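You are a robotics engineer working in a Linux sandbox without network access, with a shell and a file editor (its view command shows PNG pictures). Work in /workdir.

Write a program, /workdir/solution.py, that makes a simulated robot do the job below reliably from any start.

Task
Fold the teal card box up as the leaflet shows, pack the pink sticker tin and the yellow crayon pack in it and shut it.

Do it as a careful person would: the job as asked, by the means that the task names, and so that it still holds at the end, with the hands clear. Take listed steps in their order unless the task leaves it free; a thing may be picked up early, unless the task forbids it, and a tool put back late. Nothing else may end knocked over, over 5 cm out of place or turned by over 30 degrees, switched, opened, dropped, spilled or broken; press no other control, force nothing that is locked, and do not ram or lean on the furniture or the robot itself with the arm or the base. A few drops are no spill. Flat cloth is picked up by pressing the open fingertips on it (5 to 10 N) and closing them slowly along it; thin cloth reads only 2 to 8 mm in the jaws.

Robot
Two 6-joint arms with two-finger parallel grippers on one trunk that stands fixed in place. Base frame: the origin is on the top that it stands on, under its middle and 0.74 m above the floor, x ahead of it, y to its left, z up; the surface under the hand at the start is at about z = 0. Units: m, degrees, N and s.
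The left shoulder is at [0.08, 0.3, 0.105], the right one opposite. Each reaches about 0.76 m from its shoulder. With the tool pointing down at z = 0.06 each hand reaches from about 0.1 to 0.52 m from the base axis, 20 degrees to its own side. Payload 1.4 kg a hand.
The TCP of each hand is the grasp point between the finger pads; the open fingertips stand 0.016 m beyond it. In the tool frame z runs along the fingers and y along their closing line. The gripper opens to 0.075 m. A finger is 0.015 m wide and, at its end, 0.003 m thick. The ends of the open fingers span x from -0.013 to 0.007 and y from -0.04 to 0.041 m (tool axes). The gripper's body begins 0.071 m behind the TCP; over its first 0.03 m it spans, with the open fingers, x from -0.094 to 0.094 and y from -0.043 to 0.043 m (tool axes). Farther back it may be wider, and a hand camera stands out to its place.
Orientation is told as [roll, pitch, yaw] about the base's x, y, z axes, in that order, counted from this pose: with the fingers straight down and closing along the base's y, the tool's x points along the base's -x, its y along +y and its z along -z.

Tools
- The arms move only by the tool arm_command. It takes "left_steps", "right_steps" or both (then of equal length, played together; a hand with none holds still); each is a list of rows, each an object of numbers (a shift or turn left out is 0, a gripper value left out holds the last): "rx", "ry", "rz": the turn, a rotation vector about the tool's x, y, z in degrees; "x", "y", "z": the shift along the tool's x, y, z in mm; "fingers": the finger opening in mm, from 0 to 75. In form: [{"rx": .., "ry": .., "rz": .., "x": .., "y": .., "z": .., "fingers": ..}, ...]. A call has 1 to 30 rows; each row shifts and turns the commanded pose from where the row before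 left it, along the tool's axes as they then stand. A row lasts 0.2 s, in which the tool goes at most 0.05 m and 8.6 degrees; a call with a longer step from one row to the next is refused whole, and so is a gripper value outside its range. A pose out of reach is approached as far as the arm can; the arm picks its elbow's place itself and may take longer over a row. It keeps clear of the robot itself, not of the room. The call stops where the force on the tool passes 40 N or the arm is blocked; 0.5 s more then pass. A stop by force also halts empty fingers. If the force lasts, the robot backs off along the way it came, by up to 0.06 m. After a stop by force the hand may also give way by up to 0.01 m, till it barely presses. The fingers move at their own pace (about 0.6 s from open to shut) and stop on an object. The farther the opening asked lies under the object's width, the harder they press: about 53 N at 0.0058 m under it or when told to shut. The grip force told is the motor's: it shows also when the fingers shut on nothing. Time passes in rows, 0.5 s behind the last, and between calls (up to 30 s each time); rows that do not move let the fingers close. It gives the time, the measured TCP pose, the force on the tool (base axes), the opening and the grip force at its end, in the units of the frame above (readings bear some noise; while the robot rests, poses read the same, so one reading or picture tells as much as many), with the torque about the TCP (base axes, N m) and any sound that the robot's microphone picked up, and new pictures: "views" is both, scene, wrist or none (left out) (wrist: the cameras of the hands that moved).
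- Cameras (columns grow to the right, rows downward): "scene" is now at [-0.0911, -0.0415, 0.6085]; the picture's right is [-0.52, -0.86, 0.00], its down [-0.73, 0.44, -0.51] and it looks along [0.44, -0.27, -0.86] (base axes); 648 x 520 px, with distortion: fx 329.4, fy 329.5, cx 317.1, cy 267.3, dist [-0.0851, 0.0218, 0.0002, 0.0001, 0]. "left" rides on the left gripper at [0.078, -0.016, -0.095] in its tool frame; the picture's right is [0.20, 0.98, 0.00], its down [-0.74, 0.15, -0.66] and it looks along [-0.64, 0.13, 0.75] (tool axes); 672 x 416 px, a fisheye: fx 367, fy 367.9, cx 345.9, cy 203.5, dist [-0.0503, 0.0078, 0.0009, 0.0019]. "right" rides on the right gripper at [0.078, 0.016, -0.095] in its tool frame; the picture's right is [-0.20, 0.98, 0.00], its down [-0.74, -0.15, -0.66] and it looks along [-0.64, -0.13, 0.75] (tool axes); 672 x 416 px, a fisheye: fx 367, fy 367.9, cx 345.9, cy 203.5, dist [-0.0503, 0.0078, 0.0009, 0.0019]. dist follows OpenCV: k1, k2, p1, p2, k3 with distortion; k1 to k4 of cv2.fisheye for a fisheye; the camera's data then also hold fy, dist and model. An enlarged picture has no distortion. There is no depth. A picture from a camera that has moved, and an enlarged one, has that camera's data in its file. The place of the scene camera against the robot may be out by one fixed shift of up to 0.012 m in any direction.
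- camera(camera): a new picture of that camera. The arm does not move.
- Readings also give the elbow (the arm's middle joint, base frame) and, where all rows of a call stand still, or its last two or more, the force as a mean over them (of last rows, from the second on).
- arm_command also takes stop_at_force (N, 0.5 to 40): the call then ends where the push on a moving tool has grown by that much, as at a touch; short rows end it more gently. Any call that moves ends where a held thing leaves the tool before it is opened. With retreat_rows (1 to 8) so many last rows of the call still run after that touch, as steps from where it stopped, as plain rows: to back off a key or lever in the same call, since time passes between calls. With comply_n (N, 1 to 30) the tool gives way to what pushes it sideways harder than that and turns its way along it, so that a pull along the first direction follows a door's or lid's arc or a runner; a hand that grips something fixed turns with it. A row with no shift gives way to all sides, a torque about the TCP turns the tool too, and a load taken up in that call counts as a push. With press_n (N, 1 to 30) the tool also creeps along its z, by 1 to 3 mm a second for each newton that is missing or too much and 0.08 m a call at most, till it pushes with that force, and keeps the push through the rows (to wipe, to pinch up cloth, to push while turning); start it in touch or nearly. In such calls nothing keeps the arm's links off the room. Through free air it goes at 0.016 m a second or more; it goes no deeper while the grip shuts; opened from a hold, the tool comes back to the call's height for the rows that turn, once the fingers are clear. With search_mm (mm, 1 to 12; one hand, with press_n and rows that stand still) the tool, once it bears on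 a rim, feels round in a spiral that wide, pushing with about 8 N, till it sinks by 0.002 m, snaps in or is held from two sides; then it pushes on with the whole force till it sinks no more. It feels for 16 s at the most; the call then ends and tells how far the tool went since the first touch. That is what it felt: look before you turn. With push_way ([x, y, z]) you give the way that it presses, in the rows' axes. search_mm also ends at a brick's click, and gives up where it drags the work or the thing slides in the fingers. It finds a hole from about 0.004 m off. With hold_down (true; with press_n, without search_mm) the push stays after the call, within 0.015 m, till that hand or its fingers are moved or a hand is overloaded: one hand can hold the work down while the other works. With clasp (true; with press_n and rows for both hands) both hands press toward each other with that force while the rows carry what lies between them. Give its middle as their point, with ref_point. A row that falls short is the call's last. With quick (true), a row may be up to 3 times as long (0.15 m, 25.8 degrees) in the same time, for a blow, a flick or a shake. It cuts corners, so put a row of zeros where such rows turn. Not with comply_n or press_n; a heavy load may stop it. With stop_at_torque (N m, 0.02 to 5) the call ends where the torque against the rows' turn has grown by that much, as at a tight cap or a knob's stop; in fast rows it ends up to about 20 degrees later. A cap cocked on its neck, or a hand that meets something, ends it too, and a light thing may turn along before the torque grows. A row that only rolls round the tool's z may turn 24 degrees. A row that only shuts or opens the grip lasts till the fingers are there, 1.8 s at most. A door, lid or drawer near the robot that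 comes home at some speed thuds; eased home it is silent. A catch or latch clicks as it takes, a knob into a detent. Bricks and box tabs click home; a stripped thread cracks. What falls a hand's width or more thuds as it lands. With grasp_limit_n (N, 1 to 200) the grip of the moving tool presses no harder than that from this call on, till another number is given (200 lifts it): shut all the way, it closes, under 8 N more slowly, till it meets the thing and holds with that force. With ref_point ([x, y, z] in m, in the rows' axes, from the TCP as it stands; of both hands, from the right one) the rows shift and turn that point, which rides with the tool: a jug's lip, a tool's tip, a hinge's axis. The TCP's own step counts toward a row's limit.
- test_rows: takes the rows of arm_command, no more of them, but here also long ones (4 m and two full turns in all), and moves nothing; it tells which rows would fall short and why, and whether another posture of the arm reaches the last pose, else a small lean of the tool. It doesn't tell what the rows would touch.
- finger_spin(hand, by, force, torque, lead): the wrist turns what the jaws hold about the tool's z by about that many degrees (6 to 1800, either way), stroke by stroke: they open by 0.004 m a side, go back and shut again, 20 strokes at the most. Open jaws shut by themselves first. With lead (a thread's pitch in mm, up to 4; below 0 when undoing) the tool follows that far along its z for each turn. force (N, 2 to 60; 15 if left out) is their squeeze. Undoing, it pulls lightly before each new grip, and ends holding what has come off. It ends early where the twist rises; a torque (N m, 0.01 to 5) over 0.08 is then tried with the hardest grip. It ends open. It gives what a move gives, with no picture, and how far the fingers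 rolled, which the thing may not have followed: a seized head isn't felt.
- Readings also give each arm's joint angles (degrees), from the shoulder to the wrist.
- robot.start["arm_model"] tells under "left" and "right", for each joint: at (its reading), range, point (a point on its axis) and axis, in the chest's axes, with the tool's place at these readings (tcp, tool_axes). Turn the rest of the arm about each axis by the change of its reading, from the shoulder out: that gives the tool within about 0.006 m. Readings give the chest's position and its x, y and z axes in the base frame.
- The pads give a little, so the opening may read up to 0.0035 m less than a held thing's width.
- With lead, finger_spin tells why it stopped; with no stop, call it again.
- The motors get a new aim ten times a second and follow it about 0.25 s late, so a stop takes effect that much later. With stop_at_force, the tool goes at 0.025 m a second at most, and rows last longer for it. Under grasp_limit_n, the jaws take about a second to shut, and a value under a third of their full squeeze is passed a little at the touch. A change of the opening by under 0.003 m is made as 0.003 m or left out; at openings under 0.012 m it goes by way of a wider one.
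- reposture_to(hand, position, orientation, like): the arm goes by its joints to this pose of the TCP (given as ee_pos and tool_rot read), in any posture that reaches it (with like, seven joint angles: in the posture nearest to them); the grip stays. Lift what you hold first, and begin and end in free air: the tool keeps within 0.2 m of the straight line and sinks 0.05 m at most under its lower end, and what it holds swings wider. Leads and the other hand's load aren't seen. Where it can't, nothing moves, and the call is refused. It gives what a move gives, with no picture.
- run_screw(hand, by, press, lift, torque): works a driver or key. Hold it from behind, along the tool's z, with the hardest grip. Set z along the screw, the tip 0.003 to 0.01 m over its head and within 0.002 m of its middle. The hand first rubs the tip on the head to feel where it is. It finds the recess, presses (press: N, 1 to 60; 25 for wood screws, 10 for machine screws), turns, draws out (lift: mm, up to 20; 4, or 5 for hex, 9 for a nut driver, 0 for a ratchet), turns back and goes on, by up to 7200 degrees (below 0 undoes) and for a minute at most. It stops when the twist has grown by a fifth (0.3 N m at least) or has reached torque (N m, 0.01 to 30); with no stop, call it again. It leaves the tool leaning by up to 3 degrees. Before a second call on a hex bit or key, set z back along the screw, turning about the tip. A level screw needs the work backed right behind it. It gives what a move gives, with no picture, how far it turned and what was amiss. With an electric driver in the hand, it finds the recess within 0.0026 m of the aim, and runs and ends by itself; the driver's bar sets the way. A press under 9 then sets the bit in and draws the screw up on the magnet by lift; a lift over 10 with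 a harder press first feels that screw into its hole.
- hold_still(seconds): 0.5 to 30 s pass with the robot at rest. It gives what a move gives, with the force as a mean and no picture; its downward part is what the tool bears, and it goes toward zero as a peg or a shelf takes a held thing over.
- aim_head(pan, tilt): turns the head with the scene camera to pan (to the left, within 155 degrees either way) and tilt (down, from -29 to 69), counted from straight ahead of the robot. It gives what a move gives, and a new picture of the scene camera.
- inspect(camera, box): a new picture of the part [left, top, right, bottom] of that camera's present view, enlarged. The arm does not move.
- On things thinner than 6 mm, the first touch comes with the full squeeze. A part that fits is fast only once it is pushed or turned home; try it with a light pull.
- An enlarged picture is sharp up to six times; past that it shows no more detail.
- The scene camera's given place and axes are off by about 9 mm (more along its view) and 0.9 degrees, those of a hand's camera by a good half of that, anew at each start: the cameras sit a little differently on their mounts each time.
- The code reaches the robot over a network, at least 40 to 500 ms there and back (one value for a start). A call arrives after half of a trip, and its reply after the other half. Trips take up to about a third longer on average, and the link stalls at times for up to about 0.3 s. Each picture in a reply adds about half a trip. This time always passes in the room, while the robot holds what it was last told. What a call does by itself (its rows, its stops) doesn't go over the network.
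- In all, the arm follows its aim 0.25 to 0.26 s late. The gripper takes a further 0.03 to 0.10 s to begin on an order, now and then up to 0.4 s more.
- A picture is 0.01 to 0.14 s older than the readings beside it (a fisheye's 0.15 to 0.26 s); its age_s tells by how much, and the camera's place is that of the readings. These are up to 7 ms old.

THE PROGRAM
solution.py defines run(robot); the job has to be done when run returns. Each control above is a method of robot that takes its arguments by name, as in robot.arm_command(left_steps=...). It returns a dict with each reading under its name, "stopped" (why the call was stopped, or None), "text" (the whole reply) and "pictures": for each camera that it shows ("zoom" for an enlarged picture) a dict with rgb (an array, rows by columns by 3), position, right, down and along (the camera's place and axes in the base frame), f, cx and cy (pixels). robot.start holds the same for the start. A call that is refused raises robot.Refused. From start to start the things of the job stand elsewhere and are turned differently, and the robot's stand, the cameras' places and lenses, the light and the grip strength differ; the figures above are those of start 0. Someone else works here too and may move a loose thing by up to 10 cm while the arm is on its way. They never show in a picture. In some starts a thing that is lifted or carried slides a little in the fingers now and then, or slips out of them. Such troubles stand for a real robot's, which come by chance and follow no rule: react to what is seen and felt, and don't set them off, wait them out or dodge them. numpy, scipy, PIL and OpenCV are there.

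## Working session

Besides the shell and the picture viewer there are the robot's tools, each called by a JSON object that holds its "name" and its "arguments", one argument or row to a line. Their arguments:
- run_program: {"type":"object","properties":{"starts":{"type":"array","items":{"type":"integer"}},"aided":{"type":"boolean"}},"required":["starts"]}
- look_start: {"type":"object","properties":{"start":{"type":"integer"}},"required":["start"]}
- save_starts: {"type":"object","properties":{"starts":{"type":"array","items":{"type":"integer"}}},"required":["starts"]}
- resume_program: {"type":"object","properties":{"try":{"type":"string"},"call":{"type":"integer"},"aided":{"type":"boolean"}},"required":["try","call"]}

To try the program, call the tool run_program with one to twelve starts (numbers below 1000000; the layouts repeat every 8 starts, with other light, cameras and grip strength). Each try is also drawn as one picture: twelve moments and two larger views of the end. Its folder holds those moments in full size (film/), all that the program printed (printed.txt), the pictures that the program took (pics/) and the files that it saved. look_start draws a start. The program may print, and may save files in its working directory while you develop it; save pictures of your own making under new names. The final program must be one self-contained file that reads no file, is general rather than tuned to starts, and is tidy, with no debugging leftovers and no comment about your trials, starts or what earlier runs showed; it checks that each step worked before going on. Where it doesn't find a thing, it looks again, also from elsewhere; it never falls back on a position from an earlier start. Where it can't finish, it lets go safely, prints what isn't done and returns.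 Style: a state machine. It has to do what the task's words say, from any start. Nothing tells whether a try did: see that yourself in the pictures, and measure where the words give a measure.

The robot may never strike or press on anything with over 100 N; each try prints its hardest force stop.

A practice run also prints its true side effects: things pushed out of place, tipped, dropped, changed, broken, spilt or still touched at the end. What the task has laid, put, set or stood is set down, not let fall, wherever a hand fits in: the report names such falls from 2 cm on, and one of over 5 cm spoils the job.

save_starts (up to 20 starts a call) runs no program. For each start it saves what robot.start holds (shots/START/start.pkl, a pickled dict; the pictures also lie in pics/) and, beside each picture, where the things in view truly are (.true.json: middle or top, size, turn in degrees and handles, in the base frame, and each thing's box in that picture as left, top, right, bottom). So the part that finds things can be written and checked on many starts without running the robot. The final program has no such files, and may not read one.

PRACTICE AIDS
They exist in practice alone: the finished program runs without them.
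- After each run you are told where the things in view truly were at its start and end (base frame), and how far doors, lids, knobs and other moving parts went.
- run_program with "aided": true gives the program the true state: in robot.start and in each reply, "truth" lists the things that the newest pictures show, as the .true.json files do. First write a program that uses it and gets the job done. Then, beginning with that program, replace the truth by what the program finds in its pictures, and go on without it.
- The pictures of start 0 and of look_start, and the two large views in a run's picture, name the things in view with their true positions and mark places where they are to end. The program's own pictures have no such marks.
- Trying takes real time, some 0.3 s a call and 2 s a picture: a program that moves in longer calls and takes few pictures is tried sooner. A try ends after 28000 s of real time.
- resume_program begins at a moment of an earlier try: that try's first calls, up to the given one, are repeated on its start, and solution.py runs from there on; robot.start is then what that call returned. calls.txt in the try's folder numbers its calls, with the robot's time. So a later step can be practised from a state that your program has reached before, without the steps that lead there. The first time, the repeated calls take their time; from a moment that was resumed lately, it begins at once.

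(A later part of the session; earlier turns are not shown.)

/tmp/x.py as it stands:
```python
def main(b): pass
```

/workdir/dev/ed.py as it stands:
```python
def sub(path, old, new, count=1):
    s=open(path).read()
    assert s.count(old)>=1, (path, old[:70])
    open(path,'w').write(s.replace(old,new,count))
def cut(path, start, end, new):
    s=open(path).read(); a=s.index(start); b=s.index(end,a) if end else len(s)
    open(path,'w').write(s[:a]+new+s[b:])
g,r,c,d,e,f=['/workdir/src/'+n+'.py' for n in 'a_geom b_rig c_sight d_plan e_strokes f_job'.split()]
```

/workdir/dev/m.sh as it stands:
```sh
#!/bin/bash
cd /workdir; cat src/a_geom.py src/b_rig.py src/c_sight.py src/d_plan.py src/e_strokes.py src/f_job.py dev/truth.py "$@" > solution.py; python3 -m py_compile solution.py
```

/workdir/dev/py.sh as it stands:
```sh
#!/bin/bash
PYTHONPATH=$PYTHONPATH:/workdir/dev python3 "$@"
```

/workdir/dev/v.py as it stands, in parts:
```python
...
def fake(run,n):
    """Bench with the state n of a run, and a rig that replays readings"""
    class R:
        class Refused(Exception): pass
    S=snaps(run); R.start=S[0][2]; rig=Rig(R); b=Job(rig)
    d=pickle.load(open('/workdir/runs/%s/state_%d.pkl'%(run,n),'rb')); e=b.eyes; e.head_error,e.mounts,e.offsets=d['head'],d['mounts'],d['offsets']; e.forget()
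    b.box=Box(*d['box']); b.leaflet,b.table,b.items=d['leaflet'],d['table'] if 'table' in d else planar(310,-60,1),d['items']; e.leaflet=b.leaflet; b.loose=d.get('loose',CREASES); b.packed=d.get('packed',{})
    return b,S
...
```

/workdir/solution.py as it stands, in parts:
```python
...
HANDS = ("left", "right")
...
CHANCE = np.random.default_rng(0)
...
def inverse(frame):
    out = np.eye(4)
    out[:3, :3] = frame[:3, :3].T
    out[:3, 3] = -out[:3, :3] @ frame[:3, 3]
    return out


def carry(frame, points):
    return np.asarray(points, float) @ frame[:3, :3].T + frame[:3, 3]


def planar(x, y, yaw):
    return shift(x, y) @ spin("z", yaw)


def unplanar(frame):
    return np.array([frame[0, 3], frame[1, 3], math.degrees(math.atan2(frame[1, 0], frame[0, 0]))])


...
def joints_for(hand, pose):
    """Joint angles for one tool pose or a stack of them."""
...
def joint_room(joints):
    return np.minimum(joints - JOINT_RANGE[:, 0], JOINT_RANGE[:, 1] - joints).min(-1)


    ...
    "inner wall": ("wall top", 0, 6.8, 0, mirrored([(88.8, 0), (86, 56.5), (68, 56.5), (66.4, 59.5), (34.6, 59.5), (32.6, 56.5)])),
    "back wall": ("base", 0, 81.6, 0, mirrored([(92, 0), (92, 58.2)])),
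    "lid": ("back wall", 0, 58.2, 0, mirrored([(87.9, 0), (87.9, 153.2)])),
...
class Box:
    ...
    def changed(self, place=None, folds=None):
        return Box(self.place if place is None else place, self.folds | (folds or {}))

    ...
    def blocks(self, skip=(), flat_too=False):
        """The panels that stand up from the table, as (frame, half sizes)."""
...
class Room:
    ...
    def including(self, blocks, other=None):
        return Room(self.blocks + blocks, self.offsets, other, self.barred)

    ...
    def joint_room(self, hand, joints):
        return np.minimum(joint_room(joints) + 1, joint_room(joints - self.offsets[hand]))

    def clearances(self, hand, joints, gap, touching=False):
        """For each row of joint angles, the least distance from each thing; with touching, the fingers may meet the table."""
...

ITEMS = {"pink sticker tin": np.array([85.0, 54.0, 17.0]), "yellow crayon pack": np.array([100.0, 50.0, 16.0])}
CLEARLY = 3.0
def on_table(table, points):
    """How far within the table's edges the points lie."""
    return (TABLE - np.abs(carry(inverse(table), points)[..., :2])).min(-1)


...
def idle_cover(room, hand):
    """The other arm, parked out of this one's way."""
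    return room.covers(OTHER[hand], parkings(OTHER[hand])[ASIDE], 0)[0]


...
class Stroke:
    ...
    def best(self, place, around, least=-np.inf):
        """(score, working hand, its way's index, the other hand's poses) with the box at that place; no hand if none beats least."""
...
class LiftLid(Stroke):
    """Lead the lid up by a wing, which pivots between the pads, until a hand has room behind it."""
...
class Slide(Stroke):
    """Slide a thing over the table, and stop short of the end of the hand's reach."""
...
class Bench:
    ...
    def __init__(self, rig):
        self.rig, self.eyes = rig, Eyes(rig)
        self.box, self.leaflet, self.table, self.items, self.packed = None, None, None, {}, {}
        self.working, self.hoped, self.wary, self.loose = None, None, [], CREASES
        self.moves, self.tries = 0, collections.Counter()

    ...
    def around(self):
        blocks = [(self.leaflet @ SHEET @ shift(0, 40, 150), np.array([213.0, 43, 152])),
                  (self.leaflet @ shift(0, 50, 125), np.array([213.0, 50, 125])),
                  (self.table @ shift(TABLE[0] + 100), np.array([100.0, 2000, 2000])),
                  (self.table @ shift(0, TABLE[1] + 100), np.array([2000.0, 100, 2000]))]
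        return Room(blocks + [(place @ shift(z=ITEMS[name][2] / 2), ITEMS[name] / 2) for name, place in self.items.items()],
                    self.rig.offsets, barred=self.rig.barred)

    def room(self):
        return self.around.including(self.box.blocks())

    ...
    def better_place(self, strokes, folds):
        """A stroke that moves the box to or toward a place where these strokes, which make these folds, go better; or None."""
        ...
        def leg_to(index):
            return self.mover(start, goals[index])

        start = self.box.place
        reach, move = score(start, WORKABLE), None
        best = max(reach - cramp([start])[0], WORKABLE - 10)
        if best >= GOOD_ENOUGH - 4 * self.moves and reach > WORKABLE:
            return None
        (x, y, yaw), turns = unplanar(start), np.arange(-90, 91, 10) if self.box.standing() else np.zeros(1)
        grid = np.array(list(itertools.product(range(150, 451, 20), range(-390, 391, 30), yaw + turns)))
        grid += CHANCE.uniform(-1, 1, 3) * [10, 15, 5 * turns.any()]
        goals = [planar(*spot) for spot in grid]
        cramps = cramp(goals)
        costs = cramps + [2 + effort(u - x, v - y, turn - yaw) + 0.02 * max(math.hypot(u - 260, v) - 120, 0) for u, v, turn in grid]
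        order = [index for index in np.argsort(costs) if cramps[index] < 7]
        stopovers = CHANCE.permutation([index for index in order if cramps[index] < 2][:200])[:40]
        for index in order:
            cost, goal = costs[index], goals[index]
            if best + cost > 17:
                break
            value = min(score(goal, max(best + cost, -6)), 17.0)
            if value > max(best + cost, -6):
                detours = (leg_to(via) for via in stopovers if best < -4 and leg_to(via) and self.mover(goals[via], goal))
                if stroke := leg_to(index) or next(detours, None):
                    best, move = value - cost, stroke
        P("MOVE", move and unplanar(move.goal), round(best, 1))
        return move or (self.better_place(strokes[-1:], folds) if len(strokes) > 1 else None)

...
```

```bash
cd /workdir; PYTHONPATH=dev python3 - <<'EOF'
from ed import *
sub(f,"""        grid += CHANCE.uniform(-1, 1, 3) * [10, 15, 5 * turns.any()]
""","""        grid = np.vstack([grid + CHANCE.uniform(-1, 1, 3) * [10, 15, 5 * turns.any()], *self.bound_for * turns.any()])
""".replace("*self.bound_for * turns.any()","*self.bound_for"))
sub(f,"""                    best, move = value - cost, stroke
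""","""                    best, move, self.bound_for = value - cost, stroke, [] if leg_to(index) else [grid[index]]
""")
sub(f,"self.moves, self.tries = 0, collections.Counter()","self.moves, self.bound_for, self.tries = 0, [], collections.Counter()")
EOF
dev/m.sh /tmp/x.py
cat > /tmp/a.py <<'EOF'
from v import *
import solution as S
S.P=print
b,SN=fake('086_start49',760); del SN; name='pink sticker tin'; lying=b.items[name]; print(unplanar(lying), unplanar(b.table), on_table(b.table,carry(lying,ITEMS[name]*[(u,v,0) for u in(-.5,.5) for v in (-.5,.5)])))
for way in ((0,60,0),(-10,100,0),(30,90,0),(120,60,0)):
    st=Slide(b.box,name,lying,np.array(way,float))
    for h in HANDS:
        J=joints_for(h,st.poses); room=b.around.including(b.box.blocks(),idle_cover(b.around,h)); ok=np.flatnonzero(room.joint_room(h,J).min(1)>0.5)
        if len(ok):
            C=np.array([room.clearances(h,J[i],0,True) for i in ok]); k=C.min((1,2)).argmax(); print(way,h,len(ok),k,C[k].min(1),C[k].min(0)[-4:],J[ok[k],0],carry(inverse(lying)@st.settings[ok[k]],[0,0,0]) if 0 else st.settings[ok[k]][:3,2:].T)
b,SN=fake('086_start55',593); del SN; S.P=lambda *a:print(*a,b.bound_for,end='; ')
for seed in range(3):
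    b.box=b.box.changed(planar(426,-360,35)); b.moves=0; b.bound_for=[]
    for k in range(6):
        st=b.better_place([LiftLid(b.box)],{"back wall": 19, "lid": 22})
        if not st: break
        b.box=b.box.changed(st.goal@planar(*CHANCE.normal(0,[4,4,1.5]))); b.moves+=1
    print(LiftLid(b.box).best(b.box.place,b.around,-12)[:2])
EOF
dev/py.sh /tmp/a.py
```

```text
[  39.3 -249.1  153.8] [324.7 198.4  -0.2] [126.5 102.8  50.   26.4]
(0, 60, 0) left 75 65 [-17.1  -7.   -7.   -1.9  -6.1] [ 41.3  -7.  212.6 -17.1] [-90.8  34.   85.9  20.9 -16.7  19.4] [[  0.    0.7  -0.7]
 [ 28.  -10.7  28.9]]
(0, 60, 0) right 195 184 [-8.7 -7.  -7.  -2.1 -2.5] [ 55.4  -8.7  53.5 191.3] [ 86.4  -3.9 140.3  71.6  11.1  19.8] [[ 0.   0.5 -0.9]
 [28.  -8.  30.9]]
(-10, 100, 0) left 75 65 [-17.1  -5.6  -4.7 -18.7 -18.9] [ 41.3 -18.9 171.7 -17.1] [-90.8  34.   85.9  20.9 -16.7  19.4] [[  0.    0.7  -0.7]
 [ 28.  -10.7  28.9]]
(-10, 100, 0) right 195 127 [-28.2 -17.4  -7.    3.1  -3.1] [ 63.  -28.2  61.6 183. ] [ 80.4 -21.9 144.3  71.    4.   16.2] [[  0.    0.2  -1. ]
 [ -0.  -17.9  32.5]]
(30, 90, 0) left 73 63 [-17.1  -7.   -0.1  16.7  -1.9] [ 41.3  -7.  186.1 -17.1] [-90.8  34.   85.9  20.9 -16.7  19.4] [[  0.    0.7  -0.7]
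 [ 28.  -10.7  28.9]]
(30, 90, 0) right 192 130 [-24.3 -13.9  -7.  -12.9 -25.9] [ 63.  -25.9  30.7 227.3] [125.7 -25.6 143.3  78.7 -13.5  91.9] [[-0.4 -0.1 -0.9]
 [33.6  1.2 31.9]]
(120, 60, 0) left 69 54 [-8.7 -7.  -7.  -3.5 -7.1] [ 41.3  -8.7 218.3  -5.5] [-92.6  31.7  90.1  16.3   4.3  -4.8] [[ -0.3   0.6  -0.7]
 [  5.4 -23.3  28.9]]
(120, 60, 0) right 178 144 [-24.1 -13.8  -7.   -8.1 -11.1] [ 55.4 -24.1  32.5 330.7] [ 55.5  -7.4 143.4  72.2  10.7  19. ] [[  0.3   0.4  -0.9]
 [ -4.  -20.9  30.9]]
MOVE [ 292.7 -396.9   20.4] -6.8 [array([192.7, -66.9,  20.4])]; MOVE [168.3 -80.5  12.1] -5.1 []; (np.float64(5.14462447695176), 'left')
MOVE [ 375.9 -368.2   33.6] -5.0 [array([195.9, -68.2,  23.6])]; MOVE [195.9 -68.2  23.6] -4.5 []; (np.float64(3.800233194952745), 'left')
MOVE [235.2 -86.6  33.2] -6.1 []; MOVE [222.6 -94.   28.6] -0.3 []; (np.float64(2.483720528405348), 'left')
```

```bash
cd /workdir && ls && ls dev src && wc -l src/*.py && cat dev/m.sh && cat dev/dryall.sh && cat dev/full.py && cat dev/truth.py | head -120
```

```text
__pycache__
bak
dev
pics
runs
shots
solution.py
src
start0
dev:
cam.py
dead.py
dry.py
dryall.sh
e1.py
e10.py
e11.py
e2.py
e3.py
e4.py
e5.py
e6.py
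e7.py
e8.py
e9.py
ed.py
full.py
g.sh
kin.py
kin2.py
l.sh
le.py
lib0.py
lib1.py
lib2.py
lo.sh
m.sh
mk.sh
mont.py
multi.py
o.sh
off.py
oo.sh
p1.py
p2.py
py.sh
seat.py
seatx.sh
st.sh
t.py
t1.py
t2.py
t3.py
t4.py
t5.py
t6.py
t7.py
truth.py
v.py
vis0.py

src:
a_geom.py
b_rig.py
c_sight.py
d_plan.py
e_strokes.py
f_job.py
   389 src/a_geom.py
   160 src/b_rig.py
   570 src/c_sight.py
   228 src/d_plan.py
   645 src/e_strokes.py
   544 src/f_job.py
  2536 total
#!/bin/bash
cd /workdir; cat src/a_geom.py src/b_rig.py src/c_sight.py src/d_plan.py src/e_strokes.py src/f_job.py dev/truth.py "$@" > solution.py; python3 -m py_compile solution.py
#!/bin/bash
# dryall.sh SEED [layouts]
cd /workdir; seed=$1; shift; for l in ${@:-0 1 2 3 4 5 6 7}; do echo $l; done | OMP_NUM_THREADS=1 OPENBLAS_NUM_THREADS=1 xargs -P2 -I{} sh -c "dev/py.sh dev/dry.py 060_start{} - $seed > /tmp/dry_{}.txt 2>&1"
for l in ${@:-0 1 2 3 4 5 6 7}; do tr -d '\n' < /tmp/dry_$l.txt | sed -E "s/060_start/L/; s/LiftEdge/LE/g; s/FoldOver/FO/g; s/TurnEar/TE/g; s/Carry lid/C/g; s/Drag lid/D/g; s/ (side|ear|wall)//g; s/RollInnerWall inner/RIW/g; s/Lid lid/Lid/g; s/Flap lid/Flap/; s/ (pink sticker|yellow crayon)//g; s/lid wing/w/g; s/\.[0-9]//g; s/, 'play:[0-9]*'//g; s/; +/;/g; s/  +/ /g; s/WARN //g; s/[]['\"]//g" | cut -c1-1100; echo; done
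def main(b): b.run(b.get_ready)

np.set_printoptions(precision=1,suppress=True,linewidth=170)
import pickle, time, traceback
OFF={'left':np.array([1.52,0.82,0.05,2.93,0.81,1.5]),'right':np.array([0.27,0.7,-0.1,0.26,-1.92,-1.97])}
TXT=open('out.txt','w'); T0=time.time(); LIMIT=[62]
def P(*a): print(*a,file=TXT,flush=True)
GAUGE=[np.eye(4)]; TRUTH={}; LAST={}; SNAPS=[]; LOOKS=[]
FRESH=set()
def note(r):
    if r.get('pictures'): FRESH.clear(); FRESH.update(t['name'] for t in r.get('truth') or [])
    for t in r.get('truth') or []: TRUTH[t['name']]=t
    for k,v in r.items():
        if 'sound' in k or 'hear' in k or 'micro' in k: P('SOUND',k,v)
_ask=Rig.ask
def ask(s,c,**k):
    r=_ask(s,c,**k); note(r)
    if r.get('stopped') and 'left the tool' not in r['stopped'] or any('out of reach' in k for k in r):
        P('STOPPED call',s.calls+1,[r[a] for h in HANDS if h+'_steps' in k or 'other arm' in str(r.get('text')) for a in (h+'_joint angles',h+'_ft_force')],[f.name+':%d'%f.lineno for f in traceback.extract_stack() if f.filename.endswith('solution.py') and f.name not in('play','move','ask','ask2','stay')][-2:])
    if r.get('pictures'):
        pics={c:p|dict(rgb=cv2.imencode('.png',p['rgb'],[cv2.IMWRITE_PNG_COMPRESSION,1])[1]) for c,p in r['pictures'].items()}
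        with open('snaps2.pkl','ab') as f: pickle.dump((pics,{a:v for a,v in s.reply.items() if a not in('pictures','truth','text','arm_model')}|dict(call=s.calls+1),dict(TRUTH)),f)
    if time.time()-T0>LIMIT[0]*60: LIMIT[0]=1e9; raise Stuck('dev time limit')
    return r
Rig.ask=ask
def true_box():
    t=TRUTH['teal card box']; x,y=np.array(t['centre'][:2])*1000; yaw=t['yaw']
    for n in('lid','back wall'):
        u=TRUTH.get('teal card box '+n)
        if u and 'axis' in u and abs(TRUTH.get('teal card box back wall',{}).get('now',0))<3:
            d=np.array(u['centre'][:2])*1000-[x,y]; y2=math.degrees(math.atan2(-d[0],d[1]))
            if abs(y2-yaw)<0.8: yaw=y2; break
    return Box(planar(x,y,yaw),{n:TRUTH['teal card box '+n]['now'] for n in PANELS if 'teal card box '+n in TRUTH})
def true_things():
    t=TRUTH.get('card box leaflet',dict(centre=[0.515,-0.027,0.133],yaw=-98)); L=planar(t['centre'][0]*1000,t['centre'][1]*1000,t['yaw'])
    out=[(L@shift(0,-96,0)@spin('x',-22)@shift(0,60,143),np.array([210,60,143.]))]
    for n in('pink sticker tin','yellow crayon pack'):
        if n in TRUTH:
            t=TRUTH[n]; out.append((shift(*np.array(t['centre'])*1000)@spin('z',t['yaw']),np.array(t['size'])*500))
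    return out
def show(arm,tag='',frame=None):
    if 'teal card box' not in TRUTH or QUIET[0]: return
    h=arm.hand; r=arm.rig.reply; b=TRUTH['teal card box']; F=inverse(GAUGE[0]@true_box().place if frame is None else frame); N=arm.pose(); A=arm.aim()
    P('  ',tag,h[0],'tip',carry(F@N,[0,0,TIP]),'lag',F[:3,:3]@(carry(N,[0,0,TIP])-carry(A,[0,0,TIP])),'F',F[:3,:3]@r[h+'_ft_force'],'gap %.1f'%arm.gap(),'box',*[int(1000*c) for c in b['centre'][:2]],'%.0f'%b['yaw'],b['tilt'],
        ' '.join('%s=%.0f'%(''.join(w[0] for w in n[14:].split()),t['now']) for n,t in TRUTH.items() if 'now' in t and abs(t['now'])>1.5 and (tag=='SET' or abs(t['now']-LAST.get(n,0))>1.5)))
    if tag=='SET': LAST.update({n:t['now'] for n,t in TRUTH.items() if 'now' in t})
def zoom(rig,pt,w=70):
    c=rig.ask('camera',camera='scene')['pictures']['scene']; d=np.array(pt)/1000-c['position']
    a,e=(d@c['right'])/(d@c['along']),(d@c['down'])/(d@c['along']); k=c['dist']; r2=a*a+e*e; q=1+k[0]*r2+k[1]*r2*r2
    u=np.clip(c['cx']+c['f']*a*q,w,648-w); v=np.clip(c['cy']+c['f']*e*q,w*.8,520-w*.8)
    rig.ask('inspect',camera='scene',box=[int(u-w),int(v-w*.8),int(u+w),int(v+w*.8)])
def compare(box,tag=''):
    if 'teal card box' not in TRUTH: return
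    t=true_box(); GAUGE[0]=box.place@inverse(t.place); ab=lambda n:''.join(w[0] for w in n.split())
    P('  ',tag,'at',unplanar(t.place).round(0),'err',unplanar(box.place)-unplanar(t.place),' '.join('%s%+.0f'%(ab(n),box.folds[n]-t.folds[n]) for n in CREASES if 'teal card box '+n in FRESH and abs(box.folds[n]-t.folds[n])>2.5),'|',
      ' '.join('%s=%.0f'%(ab(n),t.folds[n]) for n in CREASES if abs(t.folds[n]-LAST.get('teal card box '+n,0))>2.5),'| STATE',CALLS[0],'%dm'%((time.time()-T0)/60))
    LAST.update({n:t['now'] for n,t in TRUTH.items() if 'now' in t})
_ask2=Rig.ask
def ask2(s,c,**k):
    r=_ask2(s,c,**k); s.calls+=1; CALLS[0]=s.calls; return r
Rig.ask=ask2; Rig.calls=0
STATE=None; CALLS=[0]; QUIET=[0]
def state(b,tag=''):
    d=dict(head=b.eyes.head_error,mounts=b.eyes.mounts,offsets=b.eyes.offsets,box=(b.box.place,b.box.folds),leaflet=b.leaflet,table=b.table,items=b.items,packed=b.packed,loose=b.loose,calls=b.rig.calls)
    pickle.dump(d,open('state_%d.pkl'%b.rig.calls,'wb'))
    t=TRUTH.get('card box leaflet')
    if t:
        now=np.r_[np.array(t['centre'][:2])*1000,t['yaw']]
        if np.abs(now-LAST.setdefault('leaflet',now)).max()>1.5: P('LEAFLET MOVED',now-LAST['leaflet']); LAST['leaflet']=now
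_look=Bench.look
def look(b,*a,**k): _look(b,*a,**k); state(b)
Bench.look=look
_gr=Job.get_ready
def get_ready(b):
    r=_gr(b); P(*b.eyes.debug); t=TRUTH.get('card box leaflet'); P('leaflet',unplanar(b.leaflet),t and (t['centre'],t['yaw']),'table',unplanar(b.table))
    compare(b.box,'ready'); state(b); return r
Job.get_ready=get_ready
def begin(robot):
    rig=Rig(robot); b=Job(rig); note(robot.start)
    if STATE:
        import base64; d=pickle.loads(base64.b64decode(STATE)); e=b.eyes; e.head_error,e.mounts,e.offsets=d['head'],d['mounts'],d['offsets']; e.forget()
        b.box=Box(*d['box']); b.leaflet,b.table,b.items=d['leaflet'],d['table'] if 'table' in d else planar(310,-60,1),d['items']; e.leaflet=b.leaflet; b.loose=d.get('loose',CREASES); b.packed=d.get('packed',{}); rig.calls=d.get('calls',100); e.scene(); compare(b.box)
    return b
def run(robot):
    try: main(begin(robot))
    except Exception: P(traceback.format_exc())
    P('END cpu %.0f s'%time.process_time())
    pickle.dump([(c,[(g.place,g.folds) for g in gs],m,l,p) for c,gs,m,l,p in LOOKS],open('looks.pkl','wb'))
SLOW=[0,None]
_play=Arm.play
def play(s,poses,gaps=None,**k):
    n=SLOW[0]
    if not n or len(poses)<=n or 'press_n' in k or SLOW[1]: return _play(s,poses,gaps,**k)
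    for i in range(0,len(poses),n):
        _play(s,poses[i:i+n],gaps if np.ndim(gaps)==0 else gaps[i:i+n],**k); show(s,'  .%d'%i)
Arm.play=play
_travel=Arm.travel
def travel(s,*a,**k):
    SLOW[1]='travel'
    try: _travel(s,*a,**k)
    finally: SLOW[1]=None
Arm.travel=travel
def fine(b,tag):
    r=b.rig.reply
    P(tag,' '.join('%s=%.1f'%(''.join(w[0] for w in n[14:].split()),t['now']) for n,t in TRUTH.items() if 'now' in t and abs(t['now'])>1.5),'FL',r['left_ft_force'],'FR',r['right_ft_force'],'gap %.1f %.1f'%(r['left_finger_gap']*1e3,r['right_finger_gap']*1e3),[l for l in r['text'].split('\n') if 'ound' in l or 'click' in l])
```

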